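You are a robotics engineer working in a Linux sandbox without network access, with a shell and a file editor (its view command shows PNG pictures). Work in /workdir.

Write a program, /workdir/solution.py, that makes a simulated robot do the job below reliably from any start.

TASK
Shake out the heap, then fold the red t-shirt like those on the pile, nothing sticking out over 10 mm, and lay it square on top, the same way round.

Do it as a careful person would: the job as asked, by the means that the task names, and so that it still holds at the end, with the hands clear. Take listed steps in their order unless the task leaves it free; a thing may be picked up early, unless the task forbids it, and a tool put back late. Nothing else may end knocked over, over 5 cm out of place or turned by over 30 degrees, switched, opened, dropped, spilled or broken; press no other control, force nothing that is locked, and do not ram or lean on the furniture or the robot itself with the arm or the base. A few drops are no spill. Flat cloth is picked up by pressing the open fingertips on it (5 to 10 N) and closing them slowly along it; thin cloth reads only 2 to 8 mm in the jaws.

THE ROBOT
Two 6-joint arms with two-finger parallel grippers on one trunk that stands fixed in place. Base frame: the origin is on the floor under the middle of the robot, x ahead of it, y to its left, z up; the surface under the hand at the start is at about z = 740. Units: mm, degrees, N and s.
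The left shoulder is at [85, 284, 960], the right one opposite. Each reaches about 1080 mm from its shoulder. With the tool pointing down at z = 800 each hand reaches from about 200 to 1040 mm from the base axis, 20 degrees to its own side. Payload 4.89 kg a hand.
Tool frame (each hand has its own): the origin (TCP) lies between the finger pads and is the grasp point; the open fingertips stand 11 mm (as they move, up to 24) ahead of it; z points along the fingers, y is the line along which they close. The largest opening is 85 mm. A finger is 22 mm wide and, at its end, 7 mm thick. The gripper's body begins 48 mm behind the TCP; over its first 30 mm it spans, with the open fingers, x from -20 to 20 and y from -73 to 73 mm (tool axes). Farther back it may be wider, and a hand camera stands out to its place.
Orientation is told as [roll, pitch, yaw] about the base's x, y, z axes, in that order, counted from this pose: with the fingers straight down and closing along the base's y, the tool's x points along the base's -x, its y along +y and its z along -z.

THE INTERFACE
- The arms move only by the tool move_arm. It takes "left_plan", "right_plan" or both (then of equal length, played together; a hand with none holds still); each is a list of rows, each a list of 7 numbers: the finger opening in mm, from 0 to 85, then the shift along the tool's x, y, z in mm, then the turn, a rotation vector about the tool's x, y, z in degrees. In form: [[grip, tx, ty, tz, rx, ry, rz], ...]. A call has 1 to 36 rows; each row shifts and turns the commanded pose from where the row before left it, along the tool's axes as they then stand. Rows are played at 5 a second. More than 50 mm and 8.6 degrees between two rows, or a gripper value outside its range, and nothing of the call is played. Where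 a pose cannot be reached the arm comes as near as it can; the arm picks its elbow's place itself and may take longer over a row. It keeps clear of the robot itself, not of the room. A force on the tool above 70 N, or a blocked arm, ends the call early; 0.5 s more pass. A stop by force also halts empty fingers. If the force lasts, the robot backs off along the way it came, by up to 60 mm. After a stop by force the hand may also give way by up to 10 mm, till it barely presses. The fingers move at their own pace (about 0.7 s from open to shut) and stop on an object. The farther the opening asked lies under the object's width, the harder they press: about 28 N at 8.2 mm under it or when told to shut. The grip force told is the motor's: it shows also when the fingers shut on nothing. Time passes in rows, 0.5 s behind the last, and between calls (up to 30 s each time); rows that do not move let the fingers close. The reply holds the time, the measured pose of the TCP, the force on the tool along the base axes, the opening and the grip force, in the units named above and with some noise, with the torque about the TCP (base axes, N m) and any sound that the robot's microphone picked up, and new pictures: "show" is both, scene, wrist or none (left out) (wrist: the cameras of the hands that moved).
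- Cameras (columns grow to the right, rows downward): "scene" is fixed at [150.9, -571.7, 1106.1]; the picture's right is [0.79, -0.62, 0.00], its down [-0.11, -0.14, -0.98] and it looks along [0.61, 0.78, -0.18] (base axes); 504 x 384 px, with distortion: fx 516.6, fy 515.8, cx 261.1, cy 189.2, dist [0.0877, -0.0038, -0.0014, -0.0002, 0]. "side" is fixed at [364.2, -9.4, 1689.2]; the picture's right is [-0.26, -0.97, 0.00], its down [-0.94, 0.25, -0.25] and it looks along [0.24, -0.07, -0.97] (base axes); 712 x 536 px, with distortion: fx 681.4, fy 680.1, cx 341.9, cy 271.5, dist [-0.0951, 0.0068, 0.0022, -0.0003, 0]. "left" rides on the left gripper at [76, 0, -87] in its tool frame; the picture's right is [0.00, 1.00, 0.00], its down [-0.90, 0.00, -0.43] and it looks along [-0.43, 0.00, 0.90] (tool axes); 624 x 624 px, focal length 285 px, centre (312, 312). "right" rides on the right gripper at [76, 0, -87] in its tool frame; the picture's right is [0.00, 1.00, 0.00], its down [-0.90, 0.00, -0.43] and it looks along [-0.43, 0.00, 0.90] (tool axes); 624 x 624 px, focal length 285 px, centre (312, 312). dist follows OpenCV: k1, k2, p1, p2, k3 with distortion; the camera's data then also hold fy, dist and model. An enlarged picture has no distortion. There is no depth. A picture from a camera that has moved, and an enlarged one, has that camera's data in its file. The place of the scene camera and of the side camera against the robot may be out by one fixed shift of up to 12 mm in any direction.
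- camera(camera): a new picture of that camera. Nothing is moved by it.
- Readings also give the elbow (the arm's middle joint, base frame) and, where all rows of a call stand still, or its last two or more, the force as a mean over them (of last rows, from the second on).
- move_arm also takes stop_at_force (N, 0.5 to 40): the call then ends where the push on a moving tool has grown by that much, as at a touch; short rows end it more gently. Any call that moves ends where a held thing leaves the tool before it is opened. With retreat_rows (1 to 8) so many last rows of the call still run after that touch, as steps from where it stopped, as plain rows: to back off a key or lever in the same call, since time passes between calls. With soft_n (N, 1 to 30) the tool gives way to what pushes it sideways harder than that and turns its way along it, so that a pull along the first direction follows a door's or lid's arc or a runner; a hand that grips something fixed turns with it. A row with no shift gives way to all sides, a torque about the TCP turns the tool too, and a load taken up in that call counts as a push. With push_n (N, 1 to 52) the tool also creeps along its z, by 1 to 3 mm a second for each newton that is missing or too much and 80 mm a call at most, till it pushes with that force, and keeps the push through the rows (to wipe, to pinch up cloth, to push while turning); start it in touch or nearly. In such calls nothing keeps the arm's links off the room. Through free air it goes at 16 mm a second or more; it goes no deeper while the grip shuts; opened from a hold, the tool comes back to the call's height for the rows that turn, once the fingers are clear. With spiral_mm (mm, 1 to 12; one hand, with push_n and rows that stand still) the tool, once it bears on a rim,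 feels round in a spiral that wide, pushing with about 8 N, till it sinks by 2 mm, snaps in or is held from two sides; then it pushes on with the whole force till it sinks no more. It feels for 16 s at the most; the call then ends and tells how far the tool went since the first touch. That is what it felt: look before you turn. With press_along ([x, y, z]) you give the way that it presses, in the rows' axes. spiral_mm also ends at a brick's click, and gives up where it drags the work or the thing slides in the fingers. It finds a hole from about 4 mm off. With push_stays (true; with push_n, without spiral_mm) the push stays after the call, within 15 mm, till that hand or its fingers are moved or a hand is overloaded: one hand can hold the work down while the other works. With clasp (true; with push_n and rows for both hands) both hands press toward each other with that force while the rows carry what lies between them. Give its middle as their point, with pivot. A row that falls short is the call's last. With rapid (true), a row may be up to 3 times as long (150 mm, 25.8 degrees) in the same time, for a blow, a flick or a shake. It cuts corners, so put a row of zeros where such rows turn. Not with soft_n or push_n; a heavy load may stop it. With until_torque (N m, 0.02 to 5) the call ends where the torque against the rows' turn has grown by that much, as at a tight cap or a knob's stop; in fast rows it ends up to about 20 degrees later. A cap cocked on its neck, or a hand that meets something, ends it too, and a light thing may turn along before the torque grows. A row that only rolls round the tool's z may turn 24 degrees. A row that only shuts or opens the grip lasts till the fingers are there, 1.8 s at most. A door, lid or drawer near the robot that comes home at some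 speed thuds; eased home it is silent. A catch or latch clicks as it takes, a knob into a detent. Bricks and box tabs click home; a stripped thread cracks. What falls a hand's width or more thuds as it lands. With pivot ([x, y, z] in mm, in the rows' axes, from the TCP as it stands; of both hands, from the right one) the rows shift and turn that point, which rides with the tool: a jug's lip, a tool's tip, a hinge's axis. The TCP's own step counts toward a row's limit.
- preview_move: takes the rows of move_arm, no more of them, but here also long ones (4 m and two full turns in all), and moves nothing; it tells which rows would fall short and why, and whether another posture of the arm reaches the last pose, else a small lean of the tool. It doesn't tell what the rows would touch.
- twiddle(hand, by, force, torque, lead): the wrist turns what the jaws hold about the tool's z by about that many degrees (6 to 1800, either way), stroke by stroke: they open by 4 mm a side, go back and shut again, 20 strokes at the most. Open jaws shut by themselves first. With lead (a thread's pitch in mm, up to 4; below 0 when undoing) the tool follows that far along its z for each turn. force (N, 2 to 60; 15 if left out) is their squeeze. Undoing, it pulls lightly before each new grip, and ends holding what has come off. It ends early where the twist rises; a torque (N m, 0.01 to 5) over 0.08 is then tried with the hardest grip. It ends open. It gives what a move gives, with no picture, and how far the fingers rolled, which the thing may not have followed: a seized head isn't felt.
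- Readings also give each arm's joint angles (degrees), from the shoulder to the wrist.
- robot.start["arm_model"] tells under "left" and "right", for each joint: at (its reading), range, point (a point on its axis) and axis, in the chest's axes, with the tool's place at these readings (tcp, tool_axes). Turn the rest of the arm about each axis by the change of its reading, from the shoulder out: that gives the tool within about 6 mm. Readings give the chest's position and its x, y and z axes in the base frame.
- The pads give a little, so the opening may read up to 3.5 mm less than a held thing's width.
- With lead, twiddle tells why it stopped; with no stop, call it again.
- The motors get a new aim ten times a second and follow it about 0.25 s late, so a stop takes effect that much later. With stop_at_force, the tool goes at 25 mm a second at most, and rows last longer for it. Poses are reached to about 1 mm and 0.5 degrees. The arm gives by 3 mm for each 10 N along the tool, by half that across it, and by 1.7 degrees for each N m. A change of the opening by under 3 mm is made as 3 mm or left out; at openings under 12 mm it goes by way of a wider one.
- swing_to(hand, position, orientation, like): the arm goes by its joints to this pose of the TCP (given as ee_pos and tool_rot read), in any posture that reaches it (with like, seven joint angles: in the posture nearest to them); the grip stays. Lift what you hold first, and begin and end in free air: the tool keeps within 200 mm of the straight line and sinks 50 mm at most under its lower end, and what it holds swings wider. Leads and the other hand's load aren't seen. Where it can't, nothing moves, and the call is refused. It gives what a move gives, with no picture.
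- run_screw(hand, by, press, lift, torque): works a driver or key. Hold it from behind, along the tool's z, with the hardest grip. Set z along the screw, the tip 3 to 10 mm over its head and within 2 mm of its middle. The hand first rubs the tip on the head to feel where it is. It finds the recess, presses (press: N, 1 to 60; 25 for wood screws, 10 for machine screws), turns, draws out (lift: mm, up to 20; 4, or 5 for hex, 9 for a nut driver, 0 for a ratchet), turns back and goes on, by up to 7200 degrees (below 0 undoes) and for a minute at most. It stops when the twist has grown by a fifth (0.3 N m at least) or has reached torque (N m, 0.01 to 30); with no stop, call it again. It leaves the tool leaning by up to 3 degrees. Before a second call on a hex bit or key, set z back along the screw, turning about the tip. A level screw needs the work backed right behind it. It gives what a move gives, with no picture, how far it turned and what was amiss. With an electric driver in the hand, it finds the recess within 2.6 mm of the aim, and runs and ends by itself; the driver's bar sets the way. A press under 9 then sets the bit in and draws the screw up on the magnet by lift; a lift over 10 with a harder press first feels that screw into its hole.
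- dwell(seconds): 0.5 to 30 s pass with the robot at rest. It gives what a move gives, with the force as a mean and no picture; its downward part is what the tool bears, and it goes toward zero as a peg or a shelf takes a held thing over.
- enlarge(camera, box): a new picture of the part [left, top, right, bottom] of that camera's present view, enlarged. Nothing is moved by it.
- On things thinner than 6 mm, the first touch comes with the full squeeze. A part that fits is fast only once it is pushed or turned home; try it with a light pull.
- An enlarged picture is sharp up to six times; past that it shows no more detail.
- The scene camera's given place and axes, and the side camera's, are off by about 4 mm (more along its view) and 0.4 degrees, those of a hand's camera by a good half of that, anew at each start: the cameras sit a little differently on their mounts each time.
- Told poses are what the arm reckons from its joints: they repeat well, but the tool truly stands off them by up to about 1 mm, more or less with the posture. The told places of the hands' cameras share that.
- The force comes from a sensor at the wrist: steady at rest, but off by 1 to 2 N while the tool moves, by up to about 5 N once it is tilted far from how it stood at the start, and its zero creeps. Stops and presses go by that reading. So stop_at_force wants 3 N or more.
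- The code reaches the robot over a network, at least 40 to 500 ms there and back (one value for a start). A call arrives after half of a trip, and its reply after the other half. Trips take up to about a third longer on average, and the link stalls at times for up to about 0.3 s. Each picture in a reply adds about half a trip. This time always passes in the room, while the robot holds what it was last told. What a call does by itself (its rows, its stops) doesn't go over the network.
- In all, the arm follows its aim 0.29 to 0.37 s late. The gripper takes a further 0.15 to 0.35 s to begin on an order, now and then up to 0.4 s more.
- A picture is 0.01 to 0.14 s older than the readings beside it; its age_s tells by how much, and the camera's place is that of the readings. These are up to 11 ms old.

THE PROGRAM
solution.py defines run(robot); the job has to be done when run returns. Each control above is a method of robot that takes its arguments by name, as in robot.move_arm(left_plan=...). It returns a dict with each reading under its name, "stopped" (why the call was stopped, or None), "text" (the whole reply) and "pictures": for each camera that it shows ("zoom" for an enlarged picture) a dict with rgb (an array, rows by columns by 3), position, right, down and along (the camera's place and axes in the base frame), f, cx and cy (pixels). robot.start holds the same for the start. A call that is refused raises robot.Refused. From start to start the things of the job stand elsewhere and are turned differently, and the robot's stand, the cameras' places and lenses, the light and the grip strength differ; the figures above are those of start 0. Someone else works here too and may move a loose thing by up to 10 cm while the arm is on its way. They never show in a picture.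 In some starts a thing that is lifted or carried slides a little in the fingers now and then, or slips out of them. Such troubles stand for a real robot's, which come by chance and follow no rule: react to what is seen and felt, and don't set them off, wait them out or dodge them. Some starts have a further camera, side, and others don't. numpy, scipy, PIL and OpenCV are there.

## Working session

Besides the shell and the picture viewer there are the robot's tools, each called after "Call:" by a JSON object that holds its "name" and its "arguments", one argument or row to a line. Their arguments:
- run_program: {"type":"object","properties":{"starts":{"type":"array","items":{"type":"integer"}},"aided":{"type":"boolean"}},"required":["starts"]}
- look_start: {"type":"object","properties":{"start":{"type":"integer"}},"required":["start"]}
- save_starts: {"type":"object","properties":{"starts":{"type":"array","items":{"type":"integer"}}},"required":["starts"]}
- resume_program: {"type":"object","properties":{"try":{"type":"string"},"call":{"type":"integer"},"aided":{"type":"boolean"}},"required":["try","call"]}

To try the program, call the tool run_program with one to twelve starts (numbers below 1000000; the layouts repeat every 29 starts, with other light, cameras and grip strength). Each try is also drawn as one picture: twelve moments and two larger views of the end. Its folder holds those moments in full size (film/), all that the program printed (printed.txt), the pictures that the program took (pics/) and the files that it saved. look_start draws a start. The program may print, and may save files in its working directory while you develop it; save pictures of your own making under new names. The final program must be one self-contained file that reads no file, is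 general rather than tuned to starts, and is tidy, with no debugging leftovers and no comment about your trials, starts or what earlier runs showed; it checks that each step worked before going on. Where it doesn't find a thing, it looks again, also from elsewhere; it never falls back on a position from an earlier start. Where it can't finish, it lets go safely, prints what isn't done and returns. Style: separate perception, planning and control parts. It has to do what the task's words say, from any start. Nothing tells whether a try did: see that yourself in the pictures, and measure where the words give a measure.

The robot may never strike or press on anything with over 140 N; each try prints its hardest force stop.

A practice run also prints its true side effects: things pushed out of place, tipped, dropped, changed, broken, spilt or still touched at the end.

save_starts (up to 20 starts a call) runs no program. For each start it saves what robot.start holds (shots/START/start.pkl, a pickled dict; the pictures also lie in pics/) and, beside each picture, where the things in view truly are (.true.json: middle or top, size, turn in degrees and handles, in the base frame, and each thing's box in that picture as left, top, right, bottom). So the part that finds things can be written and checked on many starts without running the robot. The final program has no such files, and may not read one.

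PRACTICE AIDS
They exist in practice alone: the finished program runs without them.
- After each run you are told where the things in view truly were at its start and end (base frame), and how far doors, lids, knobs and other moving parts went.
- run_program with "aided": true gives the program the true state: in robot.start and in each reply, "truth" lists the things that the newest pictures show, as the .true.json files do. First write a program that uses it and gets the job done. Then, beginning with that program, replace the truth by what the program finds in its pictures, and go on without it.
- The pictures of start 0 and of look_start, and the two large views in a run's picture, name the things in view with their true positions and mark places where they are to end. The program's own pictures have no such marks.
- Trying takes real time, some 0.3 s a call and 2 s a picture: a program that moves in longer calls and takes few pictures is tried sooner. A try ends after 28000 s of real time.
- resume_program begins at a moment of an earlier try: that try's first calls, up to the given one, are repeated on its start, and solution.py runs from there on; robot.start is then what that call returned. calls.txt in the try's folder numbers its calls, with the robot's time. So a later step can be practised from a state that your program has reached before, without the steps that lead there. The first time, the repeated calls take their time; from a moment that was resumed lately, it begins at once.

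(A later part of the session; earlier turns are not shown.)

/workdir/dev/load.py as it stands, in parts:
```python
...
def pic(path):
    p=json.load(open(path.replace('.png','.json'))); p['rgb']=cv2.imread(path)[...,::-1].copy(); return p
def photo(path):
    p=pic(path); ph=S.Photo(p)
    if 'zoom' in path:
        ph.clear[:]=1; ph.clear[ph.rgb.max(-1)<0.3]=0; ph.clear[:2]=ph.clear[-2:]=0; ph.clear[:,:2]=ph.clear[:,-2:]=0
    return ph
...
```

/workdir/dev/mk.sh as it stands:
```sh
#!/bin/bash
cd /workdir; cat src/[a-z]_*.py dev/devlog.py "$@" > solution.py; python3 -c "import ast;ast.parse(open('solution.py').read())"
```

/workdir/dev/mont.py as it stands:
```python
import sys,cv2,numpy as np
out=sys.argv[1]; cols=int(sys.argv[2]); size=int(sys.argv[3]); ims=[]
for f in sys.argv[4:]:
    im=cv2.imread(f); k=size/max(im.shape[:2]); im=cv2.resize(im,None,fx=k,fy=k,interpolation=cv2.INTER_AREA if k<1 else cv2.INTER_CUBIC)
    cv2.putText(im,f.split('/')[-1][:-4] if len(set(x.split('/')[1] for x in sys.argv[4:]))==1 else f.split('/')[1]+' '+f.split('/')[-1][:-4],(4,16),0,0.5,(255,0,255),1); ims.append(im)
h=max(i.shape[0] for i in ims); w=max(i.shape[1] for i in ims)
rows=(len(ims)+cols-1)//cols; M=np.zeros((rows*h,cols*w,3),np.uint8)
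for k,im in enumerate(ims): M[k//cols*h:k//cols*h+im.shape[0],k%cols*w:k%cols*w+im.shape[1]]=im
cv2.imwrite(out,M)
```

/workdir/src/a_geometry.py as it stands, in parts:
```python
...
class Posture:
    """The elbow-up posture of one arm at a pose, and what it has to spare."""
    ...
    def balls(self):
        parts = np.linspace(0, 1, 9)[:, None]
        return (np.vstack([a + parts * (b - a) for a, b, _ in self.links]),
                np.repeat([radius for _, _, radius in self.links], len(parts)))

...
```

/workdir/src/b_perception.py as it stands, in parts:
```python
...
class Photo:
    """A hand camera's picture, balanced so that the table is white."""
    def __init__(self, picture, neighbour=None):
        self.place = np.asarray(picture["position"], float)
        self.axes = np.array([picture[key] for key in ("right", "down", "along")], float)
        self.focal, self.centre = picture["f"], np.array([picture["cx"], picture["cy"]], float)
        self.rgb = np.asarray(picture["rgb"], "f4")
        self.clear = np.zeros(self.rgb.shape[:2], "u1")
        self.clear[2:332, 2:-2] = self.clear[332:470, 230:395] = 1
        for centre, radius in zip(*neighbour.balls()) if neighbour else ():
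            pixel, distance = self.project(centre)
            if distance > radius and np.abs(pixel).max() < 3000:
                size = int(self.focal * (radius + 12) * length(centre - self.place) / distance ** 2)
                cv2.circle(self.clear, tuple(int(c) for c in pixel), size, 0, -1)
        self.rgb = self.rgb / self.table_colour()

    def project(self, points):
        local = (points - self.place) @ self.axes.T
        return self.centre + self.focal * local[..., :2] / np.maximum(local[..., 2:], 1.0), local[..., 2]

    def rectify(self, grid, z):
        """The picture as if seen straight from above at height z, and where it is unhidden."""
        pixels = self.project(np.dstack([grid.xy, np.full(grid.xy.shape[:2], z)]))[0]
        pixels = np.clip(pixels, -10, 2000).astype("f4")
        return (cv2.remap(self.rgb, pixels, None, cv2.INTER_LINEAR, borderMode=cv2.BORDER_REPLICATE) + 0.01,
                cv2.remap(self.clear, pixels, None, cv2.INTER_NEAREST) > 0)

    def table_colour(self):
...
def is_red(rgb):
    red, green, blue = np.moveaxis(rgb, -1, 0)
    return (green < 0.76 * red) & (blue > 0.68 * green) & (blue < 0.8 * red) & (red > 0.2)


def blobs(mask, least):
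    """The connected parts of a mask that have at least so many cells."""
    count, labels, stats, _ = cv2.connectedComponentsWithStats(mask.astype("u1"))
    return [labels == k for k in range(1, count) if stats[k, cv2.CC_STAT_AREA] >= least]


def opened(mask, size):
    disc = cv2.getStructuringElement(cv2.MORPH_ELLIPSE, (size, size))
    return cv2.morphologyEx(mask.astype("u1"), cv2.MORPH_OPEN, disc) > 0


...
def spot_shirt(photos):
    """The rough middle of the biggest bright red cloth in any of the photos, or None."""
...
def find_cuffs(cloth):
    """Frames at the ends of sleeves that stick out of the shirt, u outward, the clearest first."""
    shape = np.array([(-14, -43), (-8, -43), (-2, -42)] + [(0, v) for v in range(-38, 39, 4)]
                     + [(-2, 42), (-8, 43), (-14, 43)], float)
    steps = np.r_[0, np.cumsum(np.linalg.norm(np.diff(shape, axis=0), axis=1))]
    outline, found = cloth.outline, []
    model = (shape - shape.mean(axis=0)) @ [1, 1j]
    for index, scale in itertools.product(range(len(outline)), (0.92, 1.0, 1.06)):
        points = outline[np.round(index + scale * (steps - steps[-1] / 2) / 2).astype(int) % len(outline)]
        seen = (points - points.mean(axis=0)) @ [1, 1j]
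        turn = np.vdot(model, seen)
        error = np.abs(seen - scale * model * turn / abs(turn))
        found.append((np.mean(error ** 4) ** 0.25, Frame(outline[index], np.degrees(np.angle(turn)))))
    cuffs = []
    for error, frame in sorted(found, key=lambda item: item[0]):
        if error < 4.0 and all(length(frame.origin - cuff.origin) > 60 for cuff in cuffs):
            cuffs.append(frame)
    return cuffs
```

```bash
cd /workdir; cat runs/011_start0/log.txt; cat runs/012_start21/log.txt; ls runs/011_start0/pics runs/012_start21; python3 dev/mont.py dev/a.png 3 420 runs/011_start0/pics/00[1-6]*.png; python3 dev/mont.py dev/b.png 4 400 runs/012_start21/v*.png $(ls runs/012_start21/pics/*.png | tail -2)
```

```text
  move 7 t 2.2 real 7  ('l', [559, 220, 1140], 0, [14, 0], 'e1', 85.3, [-1.6, 0.9, -0.1]) ('r', [560, -220, 1140], 0, [14, 0], 'e0', 85.3, [0.8, 0.0, 0.5])
  move 6 t 4.5 real 6  ('l', [720, 221, 1120], 0, [-14, 0], 'e1', 85.3, [1.1, -0.6, 0.1]) ('r', [720, -220, 1119], 0, [-14, 0], 'e1', 85.3, [-0.8, -0.6, -0.9])
[728. 116.] (array([ 616.11010742, -204.36695862]), np.float32(43.679794)) 276.0
  move 8 t 8.2 real 11  ('l', [782, 239, 960], 0, [0, 9], 'e1', 85.3, [-0.2, 0.0, 0.5]) ('r', [781, -7, 961], 0, [0, -9], 'e1', 85.3, [0.1, -1.0, 0.0])
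  move 6 t 73.8 real 7  ('l', [559, 220, 1141], 0, [14, 0], 'e1', 85.1, [-0.1, -0.1, -0.9]) ('r', [560, -220, 1139], 0, [14, 0], 'e1', 85.1, [-0.8, 0.8, -0.2])
  move 6 t 76.1 real 5  ('l', [720, 220, 1119], 0, [-14, 0], 'e1', 85.1, [0.2, -1.0, 0.6]) ('r', [721, -220, 1120], 0, [-14, 0], 'e1', 85.1, [-0.1, 0.1, -1.3])
[530. 142.] (array([ 595.77685547, -227.67178345]), np.float32(43.235)) 276.0
  move 8 t 79.7 real 8  ('l', [573, 277, 1109], 0, [0, 2], 'e0', 85.1, [0.5, -0.8, 0.0]) ('r', [573, 6, 1109], 0, [0, -2], 'e1', 85.1, [0.2, 0.1, -1.0])
Frame(origin=array([344.01213269, 147.81112324]), angle=np.float64(0.302109521499176))
hem site Frame(origin=array([704.,  48.]), angle=-10) ['left', 'right'] (np.float64(124.01641573230158), np.float64(-124.01641573230158))
  move 15 t 85.1 real 18  ('l', [714, 271, 744], 86, [0, 0], 'e1', 32.3, [0.1, -0.3, 0.6]) ('r', [704, 30, 746], 86, [0, 0], 'e2', 32.3, [-0.6, 0.8, -0.1])
  move 4 push_n t 86.8 real 33  ('l', [714, 271, 742], 86, [0, 0], 'e3', 32.3, [-0.1, -0.8, 6.5]) ('r', [704, 29, 743], 86, [0, 0], 'e3', 32.3, [0.1, 0.1, 7.1])
  move 1 t 88.8 real 42  ('l', [714, 271, 742], 86, [0, 0], 'e1', 2.7, [-1.6, 0.0, 8.5]) ('r', [704, 29, 744], 86, [0, 0], 'e1', 2.3, [0.7, 1.0, 8.1])
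  move 12 t 92.4 real 60  ('l', [550, 201, 1147], 80, [0, 0], 'e4', 2.7, [0.6, -0.2, -0.6]) ('r', [508, -42, 1148], 79, [0, 0], 'e4', 1.9, [0.3, 0.5, -0.2])
  move 8 rapid t 95.0 real 41  ('l', [551, 201, 1146], 80, [0, 0], 'e1', 2.7, [0.1, -0.2, -0.7]) ('r', [508, -42, 1147], 79, [0, 0], 'e1', 1.9, [-0.2, -0.2, -0.6])
  move 20 t 100.5 real 92  ('l', [726, 170, 756], 79, [25, -5], 'e0', 2.7, [0.1, 0.3, -1.6]) ('r', [683, -73, 756], 79, [25, -5], 'e1', 1.9, [-0.5, 0.3, 0.3])
  move 5 t 103.1 real 36  ('l', [738, 168, 834], 79, [24, -4], 'e0', 25.5, [0.1, 0.1, -2.2]) ('r', [695, -75, 834], 79, [24, -5], 'e1', 25.8, [-0.3, 1.0, -0.4])
  move 13 t 106.6 real 11  ('l', [579, 213, 1110], 0, [0, 2], 'e1', 85.1, [0.3, -0.3, -0.2]) ('r', [580, -58, 1109], 0, [0, -2], 'e1', 85.1, [0.6, -0.1, -1.1])
fit Frame(origin=array([345.73098212, 103.47428005]), angle=np.float64(-9.301609822370153)) 0.7609427609427609
side ['left', 'right'] margin 47
  move 13 t 111.2 real 15  ('l', [522, 243, 745], -9, [0, 0], 'e1', 31.5, [0.2, -0.1, 0.6]) ('r', [732, 183, 744], -9, [0, 0], 'e1', 31.9, [-0.4, -0.1, 0.3])
  move 4 push_n t 112.9 real 27  ('l', [522, 243, 743], -9, [0, 0], 'e2', 31.5, [-0.4, 0.1, 6.2]) ('r', [732, 184, 742], -9, [0, 0], 'e3', 32.3, [-0.9, -0.5, 7.4])
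  move 1 t 114.9 real 43  ('l', [523, 242, 744], -9, [0, 0], 'e1', 3.0, [0.1, -2.0, 9.0]) ('r', [732, 183, 742], -9, [0, 0], 'e1', 2.3, [-0.5, -2.0, 8.4])
  move 12 t 118.5 real 88  ('l', [500, 110, 754], -9, [-5, -35], 'e4', 3.0, [-0.4, -0.5, -2.5]) ('r', [715, 91, 754], -10, [-6, -34], 'e5', 2.3, [0.7, 0.3, 0.4])
  move 5 t 121.1 real 30  ('l', [497, 93, 828], -9, [-5, -35], 'e1', 25.8, [-0.9, -0.2, -2.9]) ('r', [713, 74, 827], -10, [-6, -34], 'e1', 26.2, [0.5, 0.0, -1.1])
  move 9 t 123.8 real 8  ('l', [578, 206, 1080], 0, [0, 3], 'e1', 85.1, [0.2, -0.6, -0.3]) ('r', [578, -62, 1079], 0, [0, -3], 'e2', 85.1, [-0.1, -0.4, -0.5])
runs/011_start0/pics:
000_left.json
000_left.png
000_right.json
000_right.png
000_scene.json
000_scene.png
000_side.json
000_side.png
001_left.json
001_left.png
001_right.json
001_right.png
002_left.json
002_left.png
002_right.json
002_right.png
003_left.json
003_left.png
003_right.json
003_right.png

runs/012_start21:
calls.txt
film
film.png
log.txt
pics
printed.txt
solution.py
v01.png
v02.png
```

View /workdir/dev/a.png

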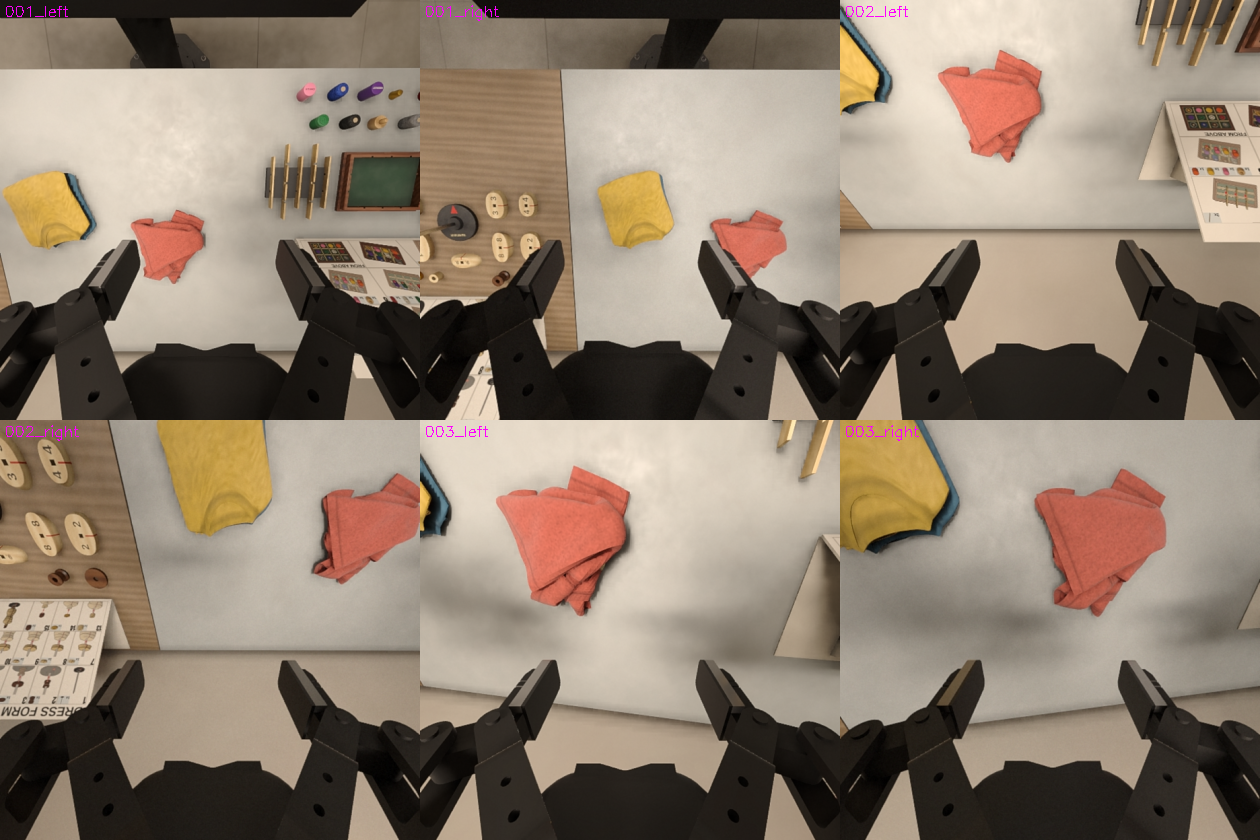

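View /workdir/dev/b.png

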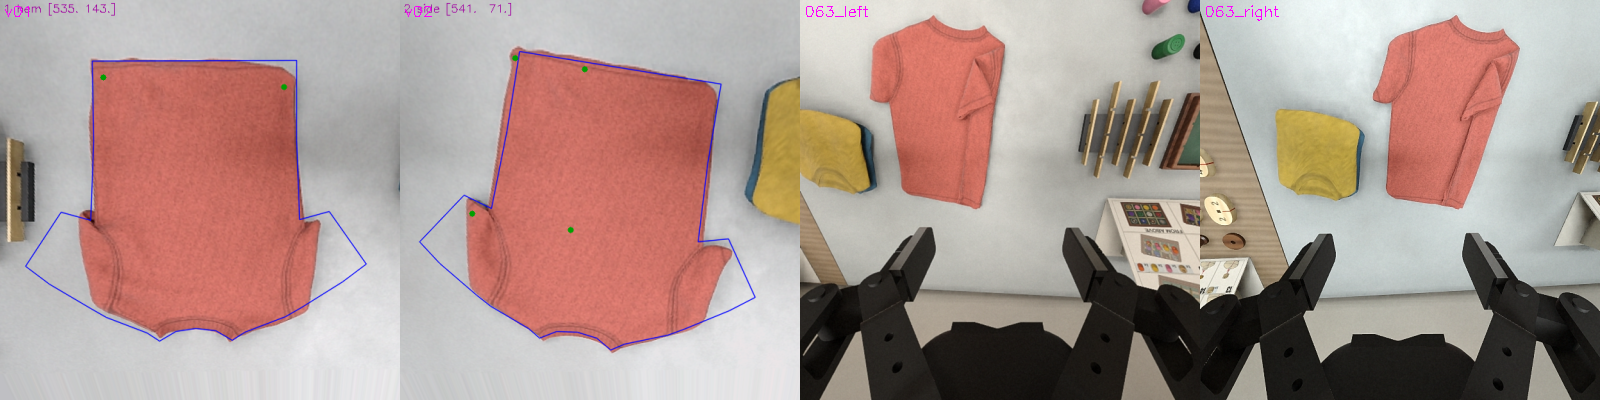

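```bash
cd /workdir; cat > dev/t10.py <<'E'
import sys; sys.path.insert(0,'dev')
from load import *
for f in sorted(glob.glob('runs/011_start*/pics/00[0123]_[lr]*.png'))+sorted(glob.glob('runs/012_start21/pics/063*.png')):
    ph=photo(f); rgb,seen=ph.rectify(S.WORKSPACE,750)
    print(f[5:],[(int(b.sum()),np.median(rgb[b],axis=0).round(2).tolist()) for b in S.blobs(S.opened(S.is_red(rgb)&seen,3),300)])
E
python3 dev/t10.py; ls runs/012_start21/pics | grep scene; python3 dev/mont.py dev/a.png 4 400 $(ls runs/012_start21/pics/*scene.png | tail -8)
```

```text
011_start0/pics/000_left.png [(319, [0.8899999856948853, 0.5099999904632568, 0.46000000834465027])]
011_start0/pics/000_right.png [(1731, [1.0199999809265137, 0.5699999928474426, 0.5])]
011_start0/pics/001_left.png [(1349, [0.9399999976158142, 0.5199999809265137, 0.44999998807907104])]
011_start0/pics/001_right.png []
011_start0/pics/002_left.png [(1777, [1.0199999809265137, 0.5699999928474426, 0.5099999904632568])]
011_start0/pics/002_right.png [(1855, [1.0099999904632568, 0.5699999928474426, 0.5])]
011_start0/pics/003_left.png [(1850, [1.0, 0.5600000023841858, 0.49000000953674316])]
011_start0/pics/003_right.png [(1810, [1.0399999618530273, 0.5699999928474426, 0.5])]
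011_start22/pics/000_left.png [(1423, [1.0099999904632568, 0.5699999928474426, 0.5199999809265137])]
011_start22/pics/000_right.png [(1755, [0.9399999976158142, 0.5199999809265137, 0.46000000834465027])]
011_start22/pics/001_left.png [(1447, [0.8999999761581421, 0.5, 0.4399999976158142])]
011_start22/pics/001_right.png [(824, [0.9200000166893005, 0.5, 0.4399999976158142])]
011_start22/pics/002_left.png [(1764, [1.0700000524520874, 0.5899999737739563, 0.5299999713897705])]
011_start22/pics/002_right.png [(1607, [1.0299999713897705, 0.5699999928474426, 0.5099999904632568])]
011_start22/pics/003_left.png [(1839, [1.0199999809265137, 0.5699999928474426, 0.5099999904632568])]
011_start22/pics/003_right.png [(1805, [1.0099999904632568, 0.550000011920929, 0.47999998927116394])]
011_start4/pics/000_left.png [(1867, [0.949999988079071, 0.5199999809265137, 0.46000000834465027])]
011_start4/pics/000_right.png [(750, [0.9300000071525574, 0.5299999713897705, 0.4699999988079071])]
011_start4/pics/001_left.png [(490, [0.28999999165534973, 0.18000000715255737, 0.12999999523162842]), (1094, [0.9399999976158142, 0.5199999809265137, 0.44999998807907104])]
011_start4/pics/001_right.png [(910, [0.9399999976158142, 0.5199999809265137, 0.46000000834465027])]
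011_start4/pics/002_left.png [(1779, [1.059999942779541, 0.5899999737739563, 0.5199999809265137])]
011_start4/pics/002_right.png [(1724, [1.090000033378601, 0.6100000143051147, 0.5400000214576721])]
011_start4/pics/003_left.png [(1870, [1.0099999904632568, 0.5600000023841858, 0.49000000953674316])]
011_start4/pics/003_right.png [(1794, [0.9900000095367432, 0.550000011920929, 0.49000000953674316])]
011_start9/pics/000_left.png [(1278, [0.9900000095367432, 0.5299999713897705, 0.49000000953674316])]
011_start9/pics/000_right.png [(1467, [0.9399999976158142, 0.5199999809265137, 0.47999998927116394])]
011_start9/pics/001_left.png [(344, [0.36000001430511475, 0.2199999988079071, 0.17000000178813934]), (1777, [0.8999999761581421, 0.4699999988079071, 0.4300000071525574])]
011_start9/pics/001_right.png [(710, [0.8999999761581421, 0.5, 0.4699999988079071])]
011_start9/pics/002_left.png [(1761, [1.0299999713897705, 0.5400000214576721, 0.49000000953674316])]
011_start9/pics/002_right.png [(1164, [1.0099999904632568, 0.550000011920929, 0.5099999904632568])]
011_start9/pics/003_left.png [(1850, [1.0, 0.5400000214576721, 0.49000000953674316])]
011_start9/pics/003_right.png [(1798, [1.0, 0.550000011920929, 0.5])]
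012_start21/pics/063_left.png [(5380, [0.9900000095367432, 0.550000011920929, 0.5])]
012_start21/pics/063_right.png [(5433, [1.0, 0.550000011920929, 0.5])]
050_scene.json
050_scene.png
051_scene.json
051_scene.png
053_scene.json
053_scene.png
054_scene.json
054_scene.png
059_scene.json
059_scene.png
060_scene.json
060_scene.png
061_scene.json
061_scene.png
```

View /workdir/dev/a.png

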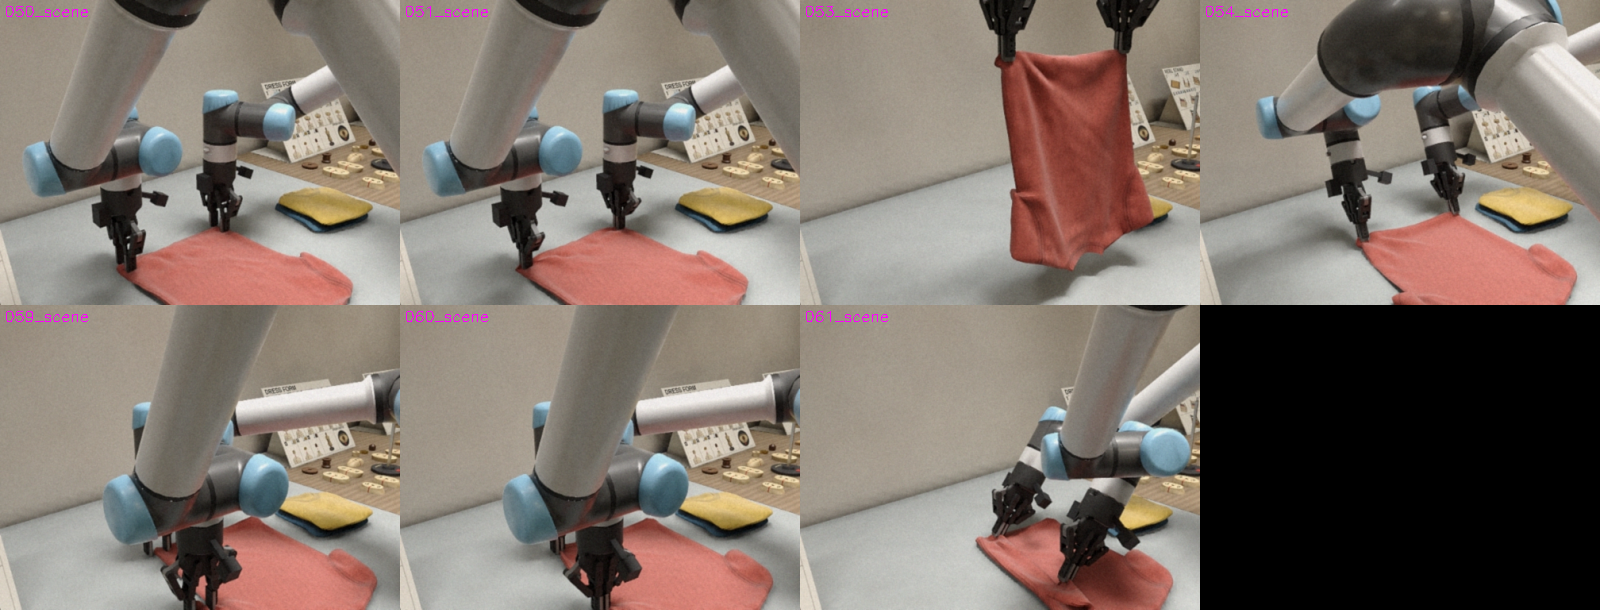

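```bash
cd /workdir; python3 - <<'E'
s=open('src/b_perception.py').read()
old=s[s.index("        for centre, radius in zip(*neighbour.balls())"):s.index("    def project(self")]
new='''        if neighbour is not None:
            self.clear[self.hidden_by(*neighbour.balls())] = 0
        self.rgb = self.rgb / self.table_colour()

    def hidden_by(self, centres, radii):
        rows, columns = self.clear.shape
        pixels = np.stack(np.meshgrid(np.arange(2, columns, 4), np.arange(2, rows, 4)), axis=-1)
        rays = np.dstack([(pixels - self.centre) / self.focal, np.ones(pixels.shape[:2])]) @ self.axes
        rays /= np.linalg.norm(rays, axis=-1, keepdims=True)
        tangents = np.sqrt(np.maximum(np.sum((centres - self.place) ** 2, axis=1) - (radii + 10) ** 2, 0))
        hidden = (rays @ (centres - self.place).T > tangents).any(axis=-1)
        return cv2.resize(hidden.astype("u1"), (columns, rows), interpolation=cv2.INTER_NEAREST) > 0

'''
s=s.replace(old,new).replace("if error < 4.0 and","if error < 2.9 and")
open('src/b_perception.py','w').write(s)
E
cat > dev/t10.py <<'E'
import sys; sys.path.insert(0,'dev')
from load import *
P=S.Pose
for f,h,p in (('runs/011_start0/pics/003_left.png','right',P(np.array([781.,-7,961]),0,(0,-9),85)),('runs/011_start0/pics/003_right.png','left',P(np.array([782.,239,960]),0,(0,9),85))):
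    ph=S.Photo(pic(f),S.Posture(h,p)); print(ph.clear.sum(),photo(f).clear.sum(),S.spot_shirt([ph]))
E
python3 dev/t10.py; bash dev/mk.sh dev/e8.py
```

```text
227370 227370 [728.  98.]
227370 227370 [728. 114.]
```

Call:
{"name": "run_program", "arguments": {
  "starts": [0,4,9,22]
}}

```text
start 0: the program ran to its end; ended at 61 s after 19 calls; force stops 0; side effects: none; picture: runs/013_start0/film.png
truly, at the start (base frame, mm): patched red t-shirt middle [722.0, 109.0, 763.0], its own corners (two of the hem, then the upper outer ends) [[643.0, 63.0, 742.0], [728.0, 29.0, 755.0], [802.0, 42.0, 751.0], [658.0, 195.0, 741.0]], the middle of its top edge [835.0, 109.0, 755.0], 24% lying open; short divider middle [545.0, 383.0, 757.0], turned -180.0 degrees; long divider middle [545.0, 418.0, 757.0], turned -180.0 degrees; short divider middle [545.0, 453.0, 757.0], turned -180.0 degrees; divider holder middle [545.0, 453.0, 746.0], turned -90.0 degrees; long divider middle [545.0, 488.0, 757.0], turned -180.0 degrees; folded yellow t-shirt middle [618.0, -203.0, 770.0], turned -73.0 degrees; short divider middle [545.0, 523.0, 757.0], turned -180.0 degrees; green button tube middle [398.0, 487.0, 762.0], turned -90.0 degrees; folded blue t-shirt middle [621.0, -193.0, 750.0], turned -76.0 degrees; pink chalk shaker middle [332.0, 450.0, 760.0], turned -90.0 degrees; blue darning wool middle [332.0, 525.0, 761.0], turned -90.0 degrees; number four slice middle [605.0, -500.0, 749.0], turned -180.0 degrees
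truly, at the end (base frame, mm): patched red t-shirt middle [485.0, 112.0, 748.0], its own corners (two of the hem, then the upper outer ends) [[650.0, -52.0, 742.0], [668.0, 238.0, 752.0], [413.0, 314.0, 754.0], [443.0, -88.0, 750.0]], the middle of its top edge [466.0, 150.0, 755.0], 70% lying open; short divider middle [545.0, 383.0, 757.0], turned -180.0 degrees; folded yellow t-shirt middle [618.0, -203.0, 770.0], turned -73.0 degrees; long divider middle [545.0, 418.0, 757.0], turned -180.0 degrees; folded blue t-shirt middle [621.0, -193.0, 750.0], turned -76.0 degrees; short divider middle [545.0, 453.0, 757.0], turned -180.0 degrees; divider holder middle [545.0, 453.0, 746.0], turned -90.0 degrees; long divider middle [545.0, 488.0, 757.0], turned -180.0 degrees

start 4: the program ran to its end; ended at 58 s after 19 calls; force stops 0; side effects: none; picture: runs/013_start4/film.png
truly, at the start (base frame, mm): patched red t-shirt middle [653.0, 1.0, 763.0], its own corners (two of the hem, then the upper outer ends) [[562.0, 13.0, 742.0], [608.0, -66.0, 755.0], [675.0, -100.0, 751.0], [654.0, 109.0, 741.0]], the middle of its top edge [742.0, -67.0, 755.0], 24% lying open; folded yellow t-shirt middle [566.0, -255.0, 770.0], turned -125.0 degrees; folded blue t-shirt middle [567.0, -251.0, 750.0], turned -128.0 degrees; short divider middle [495.0, 283.0, 757.0], turned -180.0 degrees; long divider middle [495.0, 318.0, 757.0], turned -180.0 degrees; short divider middle [495.0, 353.0, 757.0], turned -180.0 degrees; divider holder middle [495.0, 353.0, 746.0], turned -90.0 degrees; number two slice middle [675.0, -601.0, 749.0], turned -180.0 degrees; long divider middle [495.0, 388.0, 757.0], turned -180.0 degrees; hem plate middle [778.0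, -610.0, 744.0], turned 90.0 degrees; short divider middle [495.0, 423.0, 757.0], turned -180.0 degrees; number four slice middle [555.0, -599.0, 749.0], turned -180.0 degrees; green button tube middle [348.0, 388.0, 762.0], turned -90.0 degrees; number eight slice middle [675.0, -683.0, 749.0], turned -180.0 degrees; turned stem middle [770.0, -695.0, 756.0], turned 90.0 degrees
truly, at the end (base frame, mm): patched red t-shirt middle [457.0, 39.0, 748.0], its own corners (two of the hem, then the upper outer ends) [[605.0, -132.0, 742.0], [636.0, 154.0, 753.0], [386.0, 258.0, 750.0], [397.0, -158.0, 751.0]], the middle of its top edge [460.0, 70.0, 746.0], 65% lying open; short divider middle [495.0, 283.0, 757.0], turned -180.0 degrees; long divider middle [495.0, 318.0, 757.0], turned -180.0 degrees; folded yellow t-shirt middle [566.0, -255.0, 770.0], turned -125.0 degrees; short divider middle [495.0, 353.0, 757.0], turned -180.0 degrees; folded blue t-shirt middle [567.0, -251.0, 750.0], turned -128.0 degrees; divider holder middle [495.0, 353.0, 746.0], turned -90.0 degrees; long divider middle [495.0, 388.0, 757.0], turned -180.0 degrees; short divider middle [495.0, 423.0, 757.0], turned -180.0 degrees

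start 9: the program ran to its end; ended at 63 s after 19 calls; force stops 0; side effects: none; picture: runs/013_start9/film.png
truly, at the start (base frame, mm): patched red t-shirt middle [677.0, 174.0, 763.0], its own corners (two of the hem, then the upper outer ends) [[599.0, 127.0, 742.0], [685.0, 94.0, 755.0], [758.0, 108.0, 751.0], [612.0, 259.0, 741.0]], the middle of its top edge [790.0, 176.0, 755.0], 24% lying open; short divider middle [545.0, 483.0, 757.0], turned -180.0 degrees; long divider middle [545.0, 518.0, 757.0], turned -180.0 degrees; folded yellow t-shirt middle [617.0, -132.0, 770.0], turned -73.0 degrees; short divider middle [545.0, 553.0, 757.0], turned -180.0 degrees; divider holder middle [545.0, 553.0, 746.0], turned -90.0 degrees; folded blue t-shirt middle [620.0, -122.0, 750.0], turned -76.0 degrees; long divider middle [545.0, 588.0, 757.0], turned -180.0 degrees; short divider middle [545.0, 623.0, 757.0], turned -180.0 degrees; green button tube middle [398.0, 587.0, 762.0], turned -90.0 degrees; pink chalk shaker middle [332.0, 550.0, 760.0], turned -90.0 degrees; blue darning wool middle [332.0, 625.0, 761.0], turned -90.0 degrees
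truly, at the end (base frame, mm): patched red t-shirt middle [509.0, 186.0, 746.0], its own corners (two of the hem, then the upper outer ends) [[662.0, 6.0, 742.0], [703.0, 292.0, 747.0], [455.0, 414.0, 753.0], [454.0, -10.0, 751.0]], the middle of its top edge [498.0, 225.0, 747.0], 74% lying open; short divider middle [545.0, 483.0, 757.0], turned -180.0 degrees; folded yellow t-shirt middle [617.0, -132.0, 770.0], turned -73.0 degrees; long divider middle [545.0, 518.0, 757.0], turned -180.0 degrees; folded blue t-shirt middle [620.0, -122.0, 750.0], turned -76.0 degrees; short divider middle [545.0, 553.0, 757.0], turned -180.0 degrees; divider holder middle [545.0, 553.0, 746.0], turned -90.0 degrees

start 22: the program ran to its end; ended at 58 s after 19 calls; force stops 0; side effects: none; picture: runs/013_start22/film.png
truly, at the start (base frame, mm): patched red t-shirt middle [667.0, 97.0, 763.0], its own corners (two of the hem, then the upper outer ends) [[581.0, 69.0, 742.0], [657.0, 17.0, 755.0], [732.0, 15.0, 751.0], [623.0, 195.0, 741.0]], the middle of its top edge [778.0, 74.0, 755.0], 24% lying open; folded yellow t-shirt middle [542.0, -186.0, 770.0], turned -72.0 degrees; folded blue t-shirt middle [545.0, -176.0, 750.0], turned -75.0 degrees; short divider middle [495.0, 433.0, 757.0], turned -180.0 degrees; long divider middle [495.0, 468.0, 757.0], turned -180.0 degrees; short divider middle [495.0, 503.0, 757.0], turned -180.0 degrees; long divider middle [495.0, 538.0, 757.0], turned -180.0 degrees; divider holder middle [495.0, 503.0, 746.0], turned -90.0 degrees; short divider middle [495.0, 573.0, 757.0], turned -180.0 degrees; green button tube middle [348.0, 538.0, 762.0], turned -90.0 degrees; number two slice middle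 [675.0, -451.0, 749.0], turned -180.0 degrees; number four slice middle [555.0, -449.0, 749.0], turned -180.0 degrees; leaflet middle [748.0, 725.0, 873.0], turned -90.0 degrees; pink chalk shaker middle [282.0, 500.0, 760.0], turned -90.0 degrees; blue darning wool middle [282.0, 575.0, 761.0], turned -90.0 degrees; hem plate middle [778.0, -460.0, 744.0], turned 90.0 degrees
truly, at the end (base frame, mm): patched red t-shirt middle [485.0, 133.0, 748.0], its own corners (two of the hem, then the upper outer ends) [[606.0, -59.0, 742.0], [688.0, 214.0, 753.0], [444.0, 352.0, 741.0], [410.0, -49.0, 751.0]], the middle of its top edge [469.0, 181.0, 766.0], 69% lying open; folded yellow t-shirt middle [542.0, -186.0, 770.0], turned -72.0 degrees; short divider middle [495.0, 433.0, 757.0], turned -180.0 degrees; folded blue t-shirt middle [545.0, -176.0, 750.0], turned -75.0 degrees; long divider middle [495.0, 468.0, 757.0], turned -180.0 degrees; short divider middle [495.0, 503.0, 757.0], turned -180.0 degrees
```

```bash
cd /workdir; python3 dev/mont.py dev/a.png 6 300 runs/013_start{0,4,9,22}/v0*.png; cut -c1-230 runs/013_start0/log.txt; for s in 0 4 9 22; do ls runs/013_start$s/pics/*scene.png | tail -2; done > /tmp/l; python3 dev/mont.py dev/b.png 4 400 $(cat /tmp/l)
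```

```text
  move 7 t 2.2 real 7  ('l', [560, 220, 1140], 0, [14, 0], 'e1', 85.3, [-1.3, 0.5, 0.0]) ('r', [560, -220, 1140], 0, [14, 0], 'e1', 85.3, [0.7, -0.3, 0.4])
  move 6 t 4.5 real 6  ('l', [720, 220, 1119], 0, [-13, 0], 'e1', 85.3, [1.0, -0.6, 0.2]) ('r', [720, -220, 1120], 0, [-14, 0], 'e1', 85.3, [-0.9, -0.4, -1.2])
[728. 116.] (array([ 616.00006104, -206.00001526]), np.float32(43.991108)) 276.0
  move 8 t 8.4 real 10  ('l', [781, 240, 960], 0, [0, 9], 'e1', 85.3, [-0.5, -0.2, 0.6]) ('r', [781, -7, 960], 0, [0, -9], 'e1', 85.3, [-0.1, 0.0, 0.2])
[Frame(origin=array([629.57459622, 168.22686884]), angle=np.float64(157.28393893915032)), Frame(origin=array([678.01811834, 204.48231344]), angle=np.float64(98.6751952287433))]
single site Frame(origin=array([784.,  64.]), angle=0) ['left'] (0.0,)
  move 16 t 14.1 real 24  ('l', [632, 167, 745], 67, [0, 0], 'e0', 30.0, [0.1, -0.1, 0.9]) ('r', [479, -399, 1120], 0, [0, 0], 'e2', 85.3, [0.6, -0.3, -0.1])
  move 4 push_n t 15.7 real 32  ('l', [633, 167, 742], 67, [0, 0], 'e3', 30.4, [-0.5, -0.2, 5.8])
  move 1 t 17.5 real 43  ('l', [634, 167, 743], 67, [0, 0], 'e1', 2.4, [1.4, -0.8, 6.4])
  move 13 t 21.0 real 79  ('l', [565, 66, 1232], 90, [0, 0], 'e4', 2.4, [0.3, 0.2, -0.7])
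  move 8 rapid t 23.5 real 36  ('l', [564, 65, 1232], 90, [0, 0], 'e0', 2.4, [0.6, 0.1, 0.1])
  move 24 t 29.4 real 78  ('l', [783, 64, 755], 90, [23, 1], 'e2', 2.4, [-2.2, 1.0, -0.1])
  move 4 t 31.6 real 22  ('l', [794, 64, 833], 90, [21, 1], 'e1', 26.5, [-1.8, 0.7, -0.3])
  move 14 t 35.4 real 8  ('l', [615, 200, 1108], 0, [0, 2], 'e2', 85.3, [0.4, -0.3, 0.0]) ('r', [616, -71, 1109], 0, [0, -2], 'e0', 85.3, [0.3, -0.8, -0.4])
[Frame(origin=array([391.62459841,  52.21743015]), angle=np.float64(137.62935929453704)), Frame(origin=array([792.49929046,  66.91772057]), angle=np.float64(-1.4212476490901367)), Frame(origin=array([390.67446131, -10.36933674]), 
pair site Frame(origin=array([400., 112.]), angle=180) ['right', 'left'] (185.29353308315214, -185.29353308315214)
  move 16 t 40.8 real 12  ('l', [394, 48, 746], 48, [0, 0], 'e2', 30.0, [0.2, 0.1, 0.5]) ('r', [790, 70, 746], 89, [0, 0], 'e3', 29.5, [-0.2, -0.1, 0.1])
  move 4 push_n t 42.4 real 20  ('r', [790, 70, 742], 89, [0, 0], 'e4', 30.0, [-0.6, -0.7, 7.5]) ('l', [394, 49, 742], 48, [0, 0], 'e4', 30.0, [-0.1, 0.9, 6.7])
  move 1 t 44.2 real 22  ('r', [790, 70, 743], 89, [0, 0], 'e1', 2.4, [-1.1, -0.7, 9.6]) ('l', [395, 47, 742], 48, [-1, 0], 'e2', 2.0, [1.5, -1.0, 8.9])
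  move 14 t 48.2 real 52  ('r', [530, -74, 1051], -6, [0, 0], 'e4', 2.4, [0.6, 0.1, -0.4]) ('l', [532, 298, 1051], -46, [1, 0], 'e5', 1.5, [-0.8, -0.7, -0.3])
  move 8 rapid t 50.6 real 33  ('r', [531, -73, 1050], -6, [0, 0], 'e1', 2.4, [0.0, 0.1, 0.1]) ('l', [532, 298, 1051], -47, [0, 0], 'e0', 1.5, [0.2, 0.0, 0.0])
  move 16 t 54.9 real 56  ('r', [401, -74, 757], -6, [-25, 0], 'e1', 2.4, [0.3, -0.6, -0.4]) ('l', [400, 297, 757], -46, [-17, -2], 'e1', 1.5, [2.2, -0.3, 0.6])
  move 5 t 57.6 real 24  ('r', [387, -73, 834], -6, [-25, 0], 'e1', 26.5, [-0.1, -0.4, -1.6]) ('l', [391, 295, 836], -46, [-17, -2], 'e1', 25.6, [1.3, -0.1, -0.1])
  move 10 t 60.5 real 14  ('l', [562, 247, 1109], 0, [0, 2], 'e1', 85.3, [-0.4, 0.4, -0.5]) ('r', [564, -23, 1108], 0, [0, -2], 'e2', 85.3, [-0.3, -0.3, -0.3])
Frame(origin=array([282.64160446, 117.51179082]), angle=np.float64(-2.0740751466390748)) [array([668.43332817, 238.27300467]), array([650.2196616 , -51.48731043])]
```

View /workdir/dev/a.png

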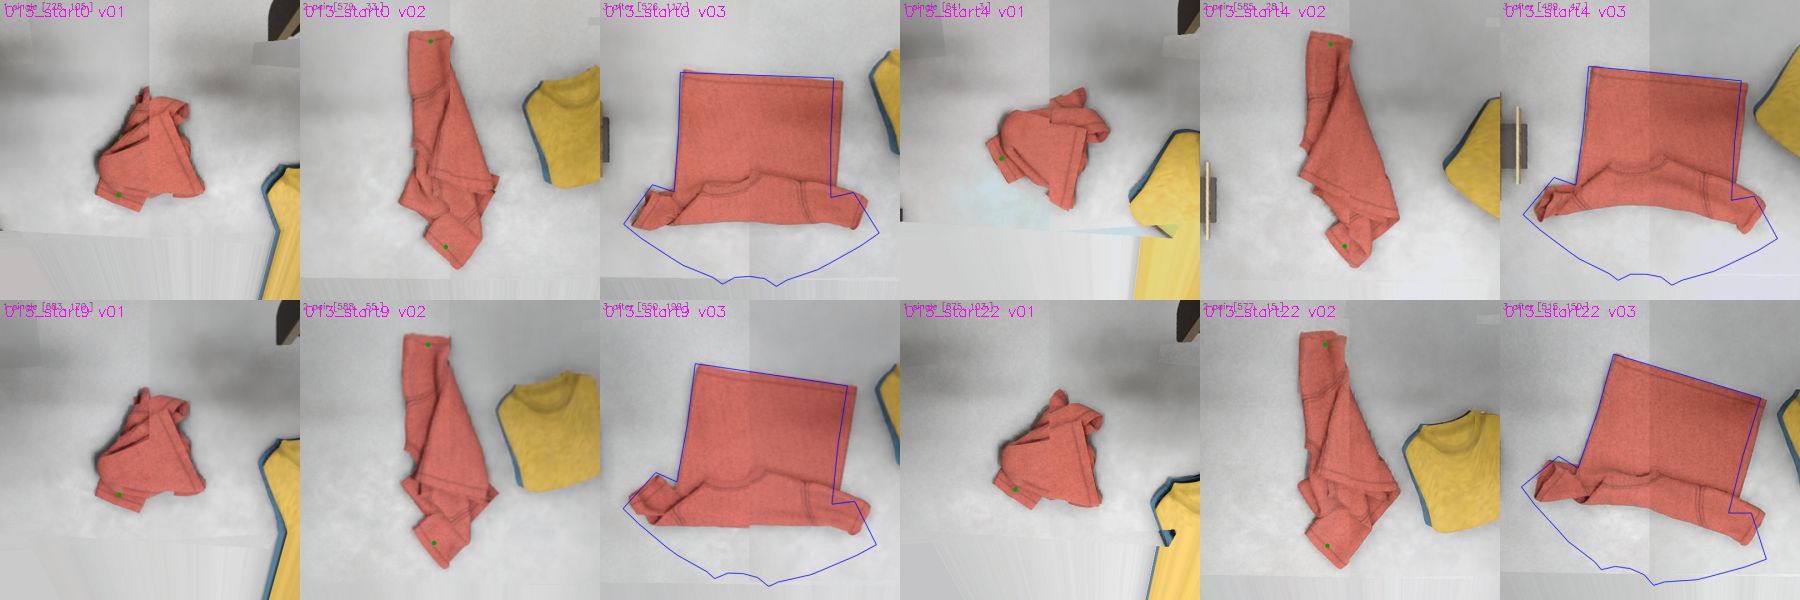

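View /workdir/dev/b.png

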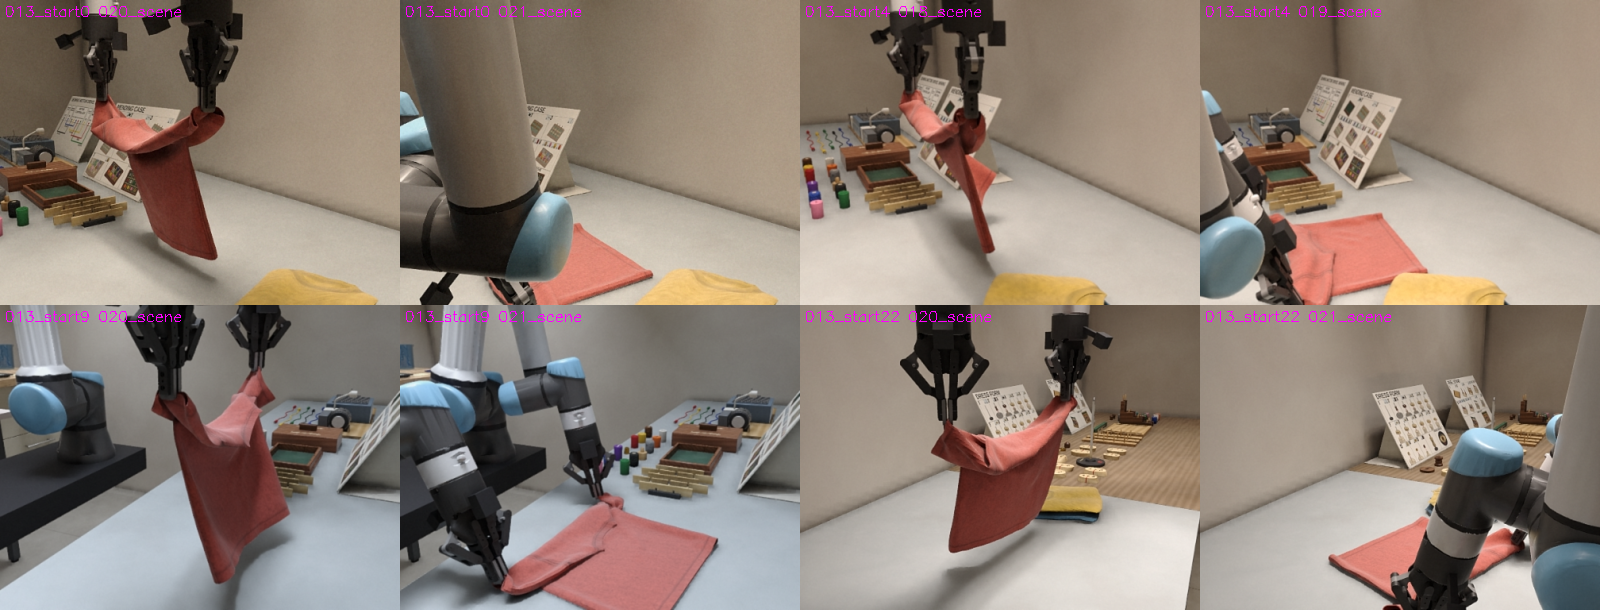

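```bash
cd /workdir; python3 - <<'E'
import cv2,numpy as np
ims=[]
for s in (0,22):
    a=cv2.imread(f'runs/013_start{s}/v02.png'); ims.append(cv2.resize(a[270:530,140:400],(520,520),interpolation=cv2.INTER_CUBIC))
b=[cv2.resize(cv2.imread(f'runs/013_start{s}/v03.png')[230:490,10:530],(1040,520),interpolation=cv2.INTER_CUBIC) for s in (0,22)]
cv2.imwrite('dev/a.png',np.vstack([np.hstack([ims[0],b[0]]),np.hstack([ims[1],b[1]])]))
E
cat runs/013_start0/calls.txt | cut -c1-100 | head -22
```

```text
1 2.2 s move_arm
2 4.5 s move_arm
3 8.4 s move_arm
4 14.1 s move_arm
5 15.7 s move_arm
6 17.5 s move_arm
7 21.0 s move_arm
8 23.5 s move_arm
9 29.4 s move_arm
10 31.6 s move_arm
11 35.4 s move_arm
12 40.8 s move_arm
13 42.4 s move_arm
14 44.2 s move_arm
15 48.2 s move_arm
16 50.6 s move_arm
17 54.9 s move_arm
18 57.6 s move_arm
19 60.5 s move_arm
```

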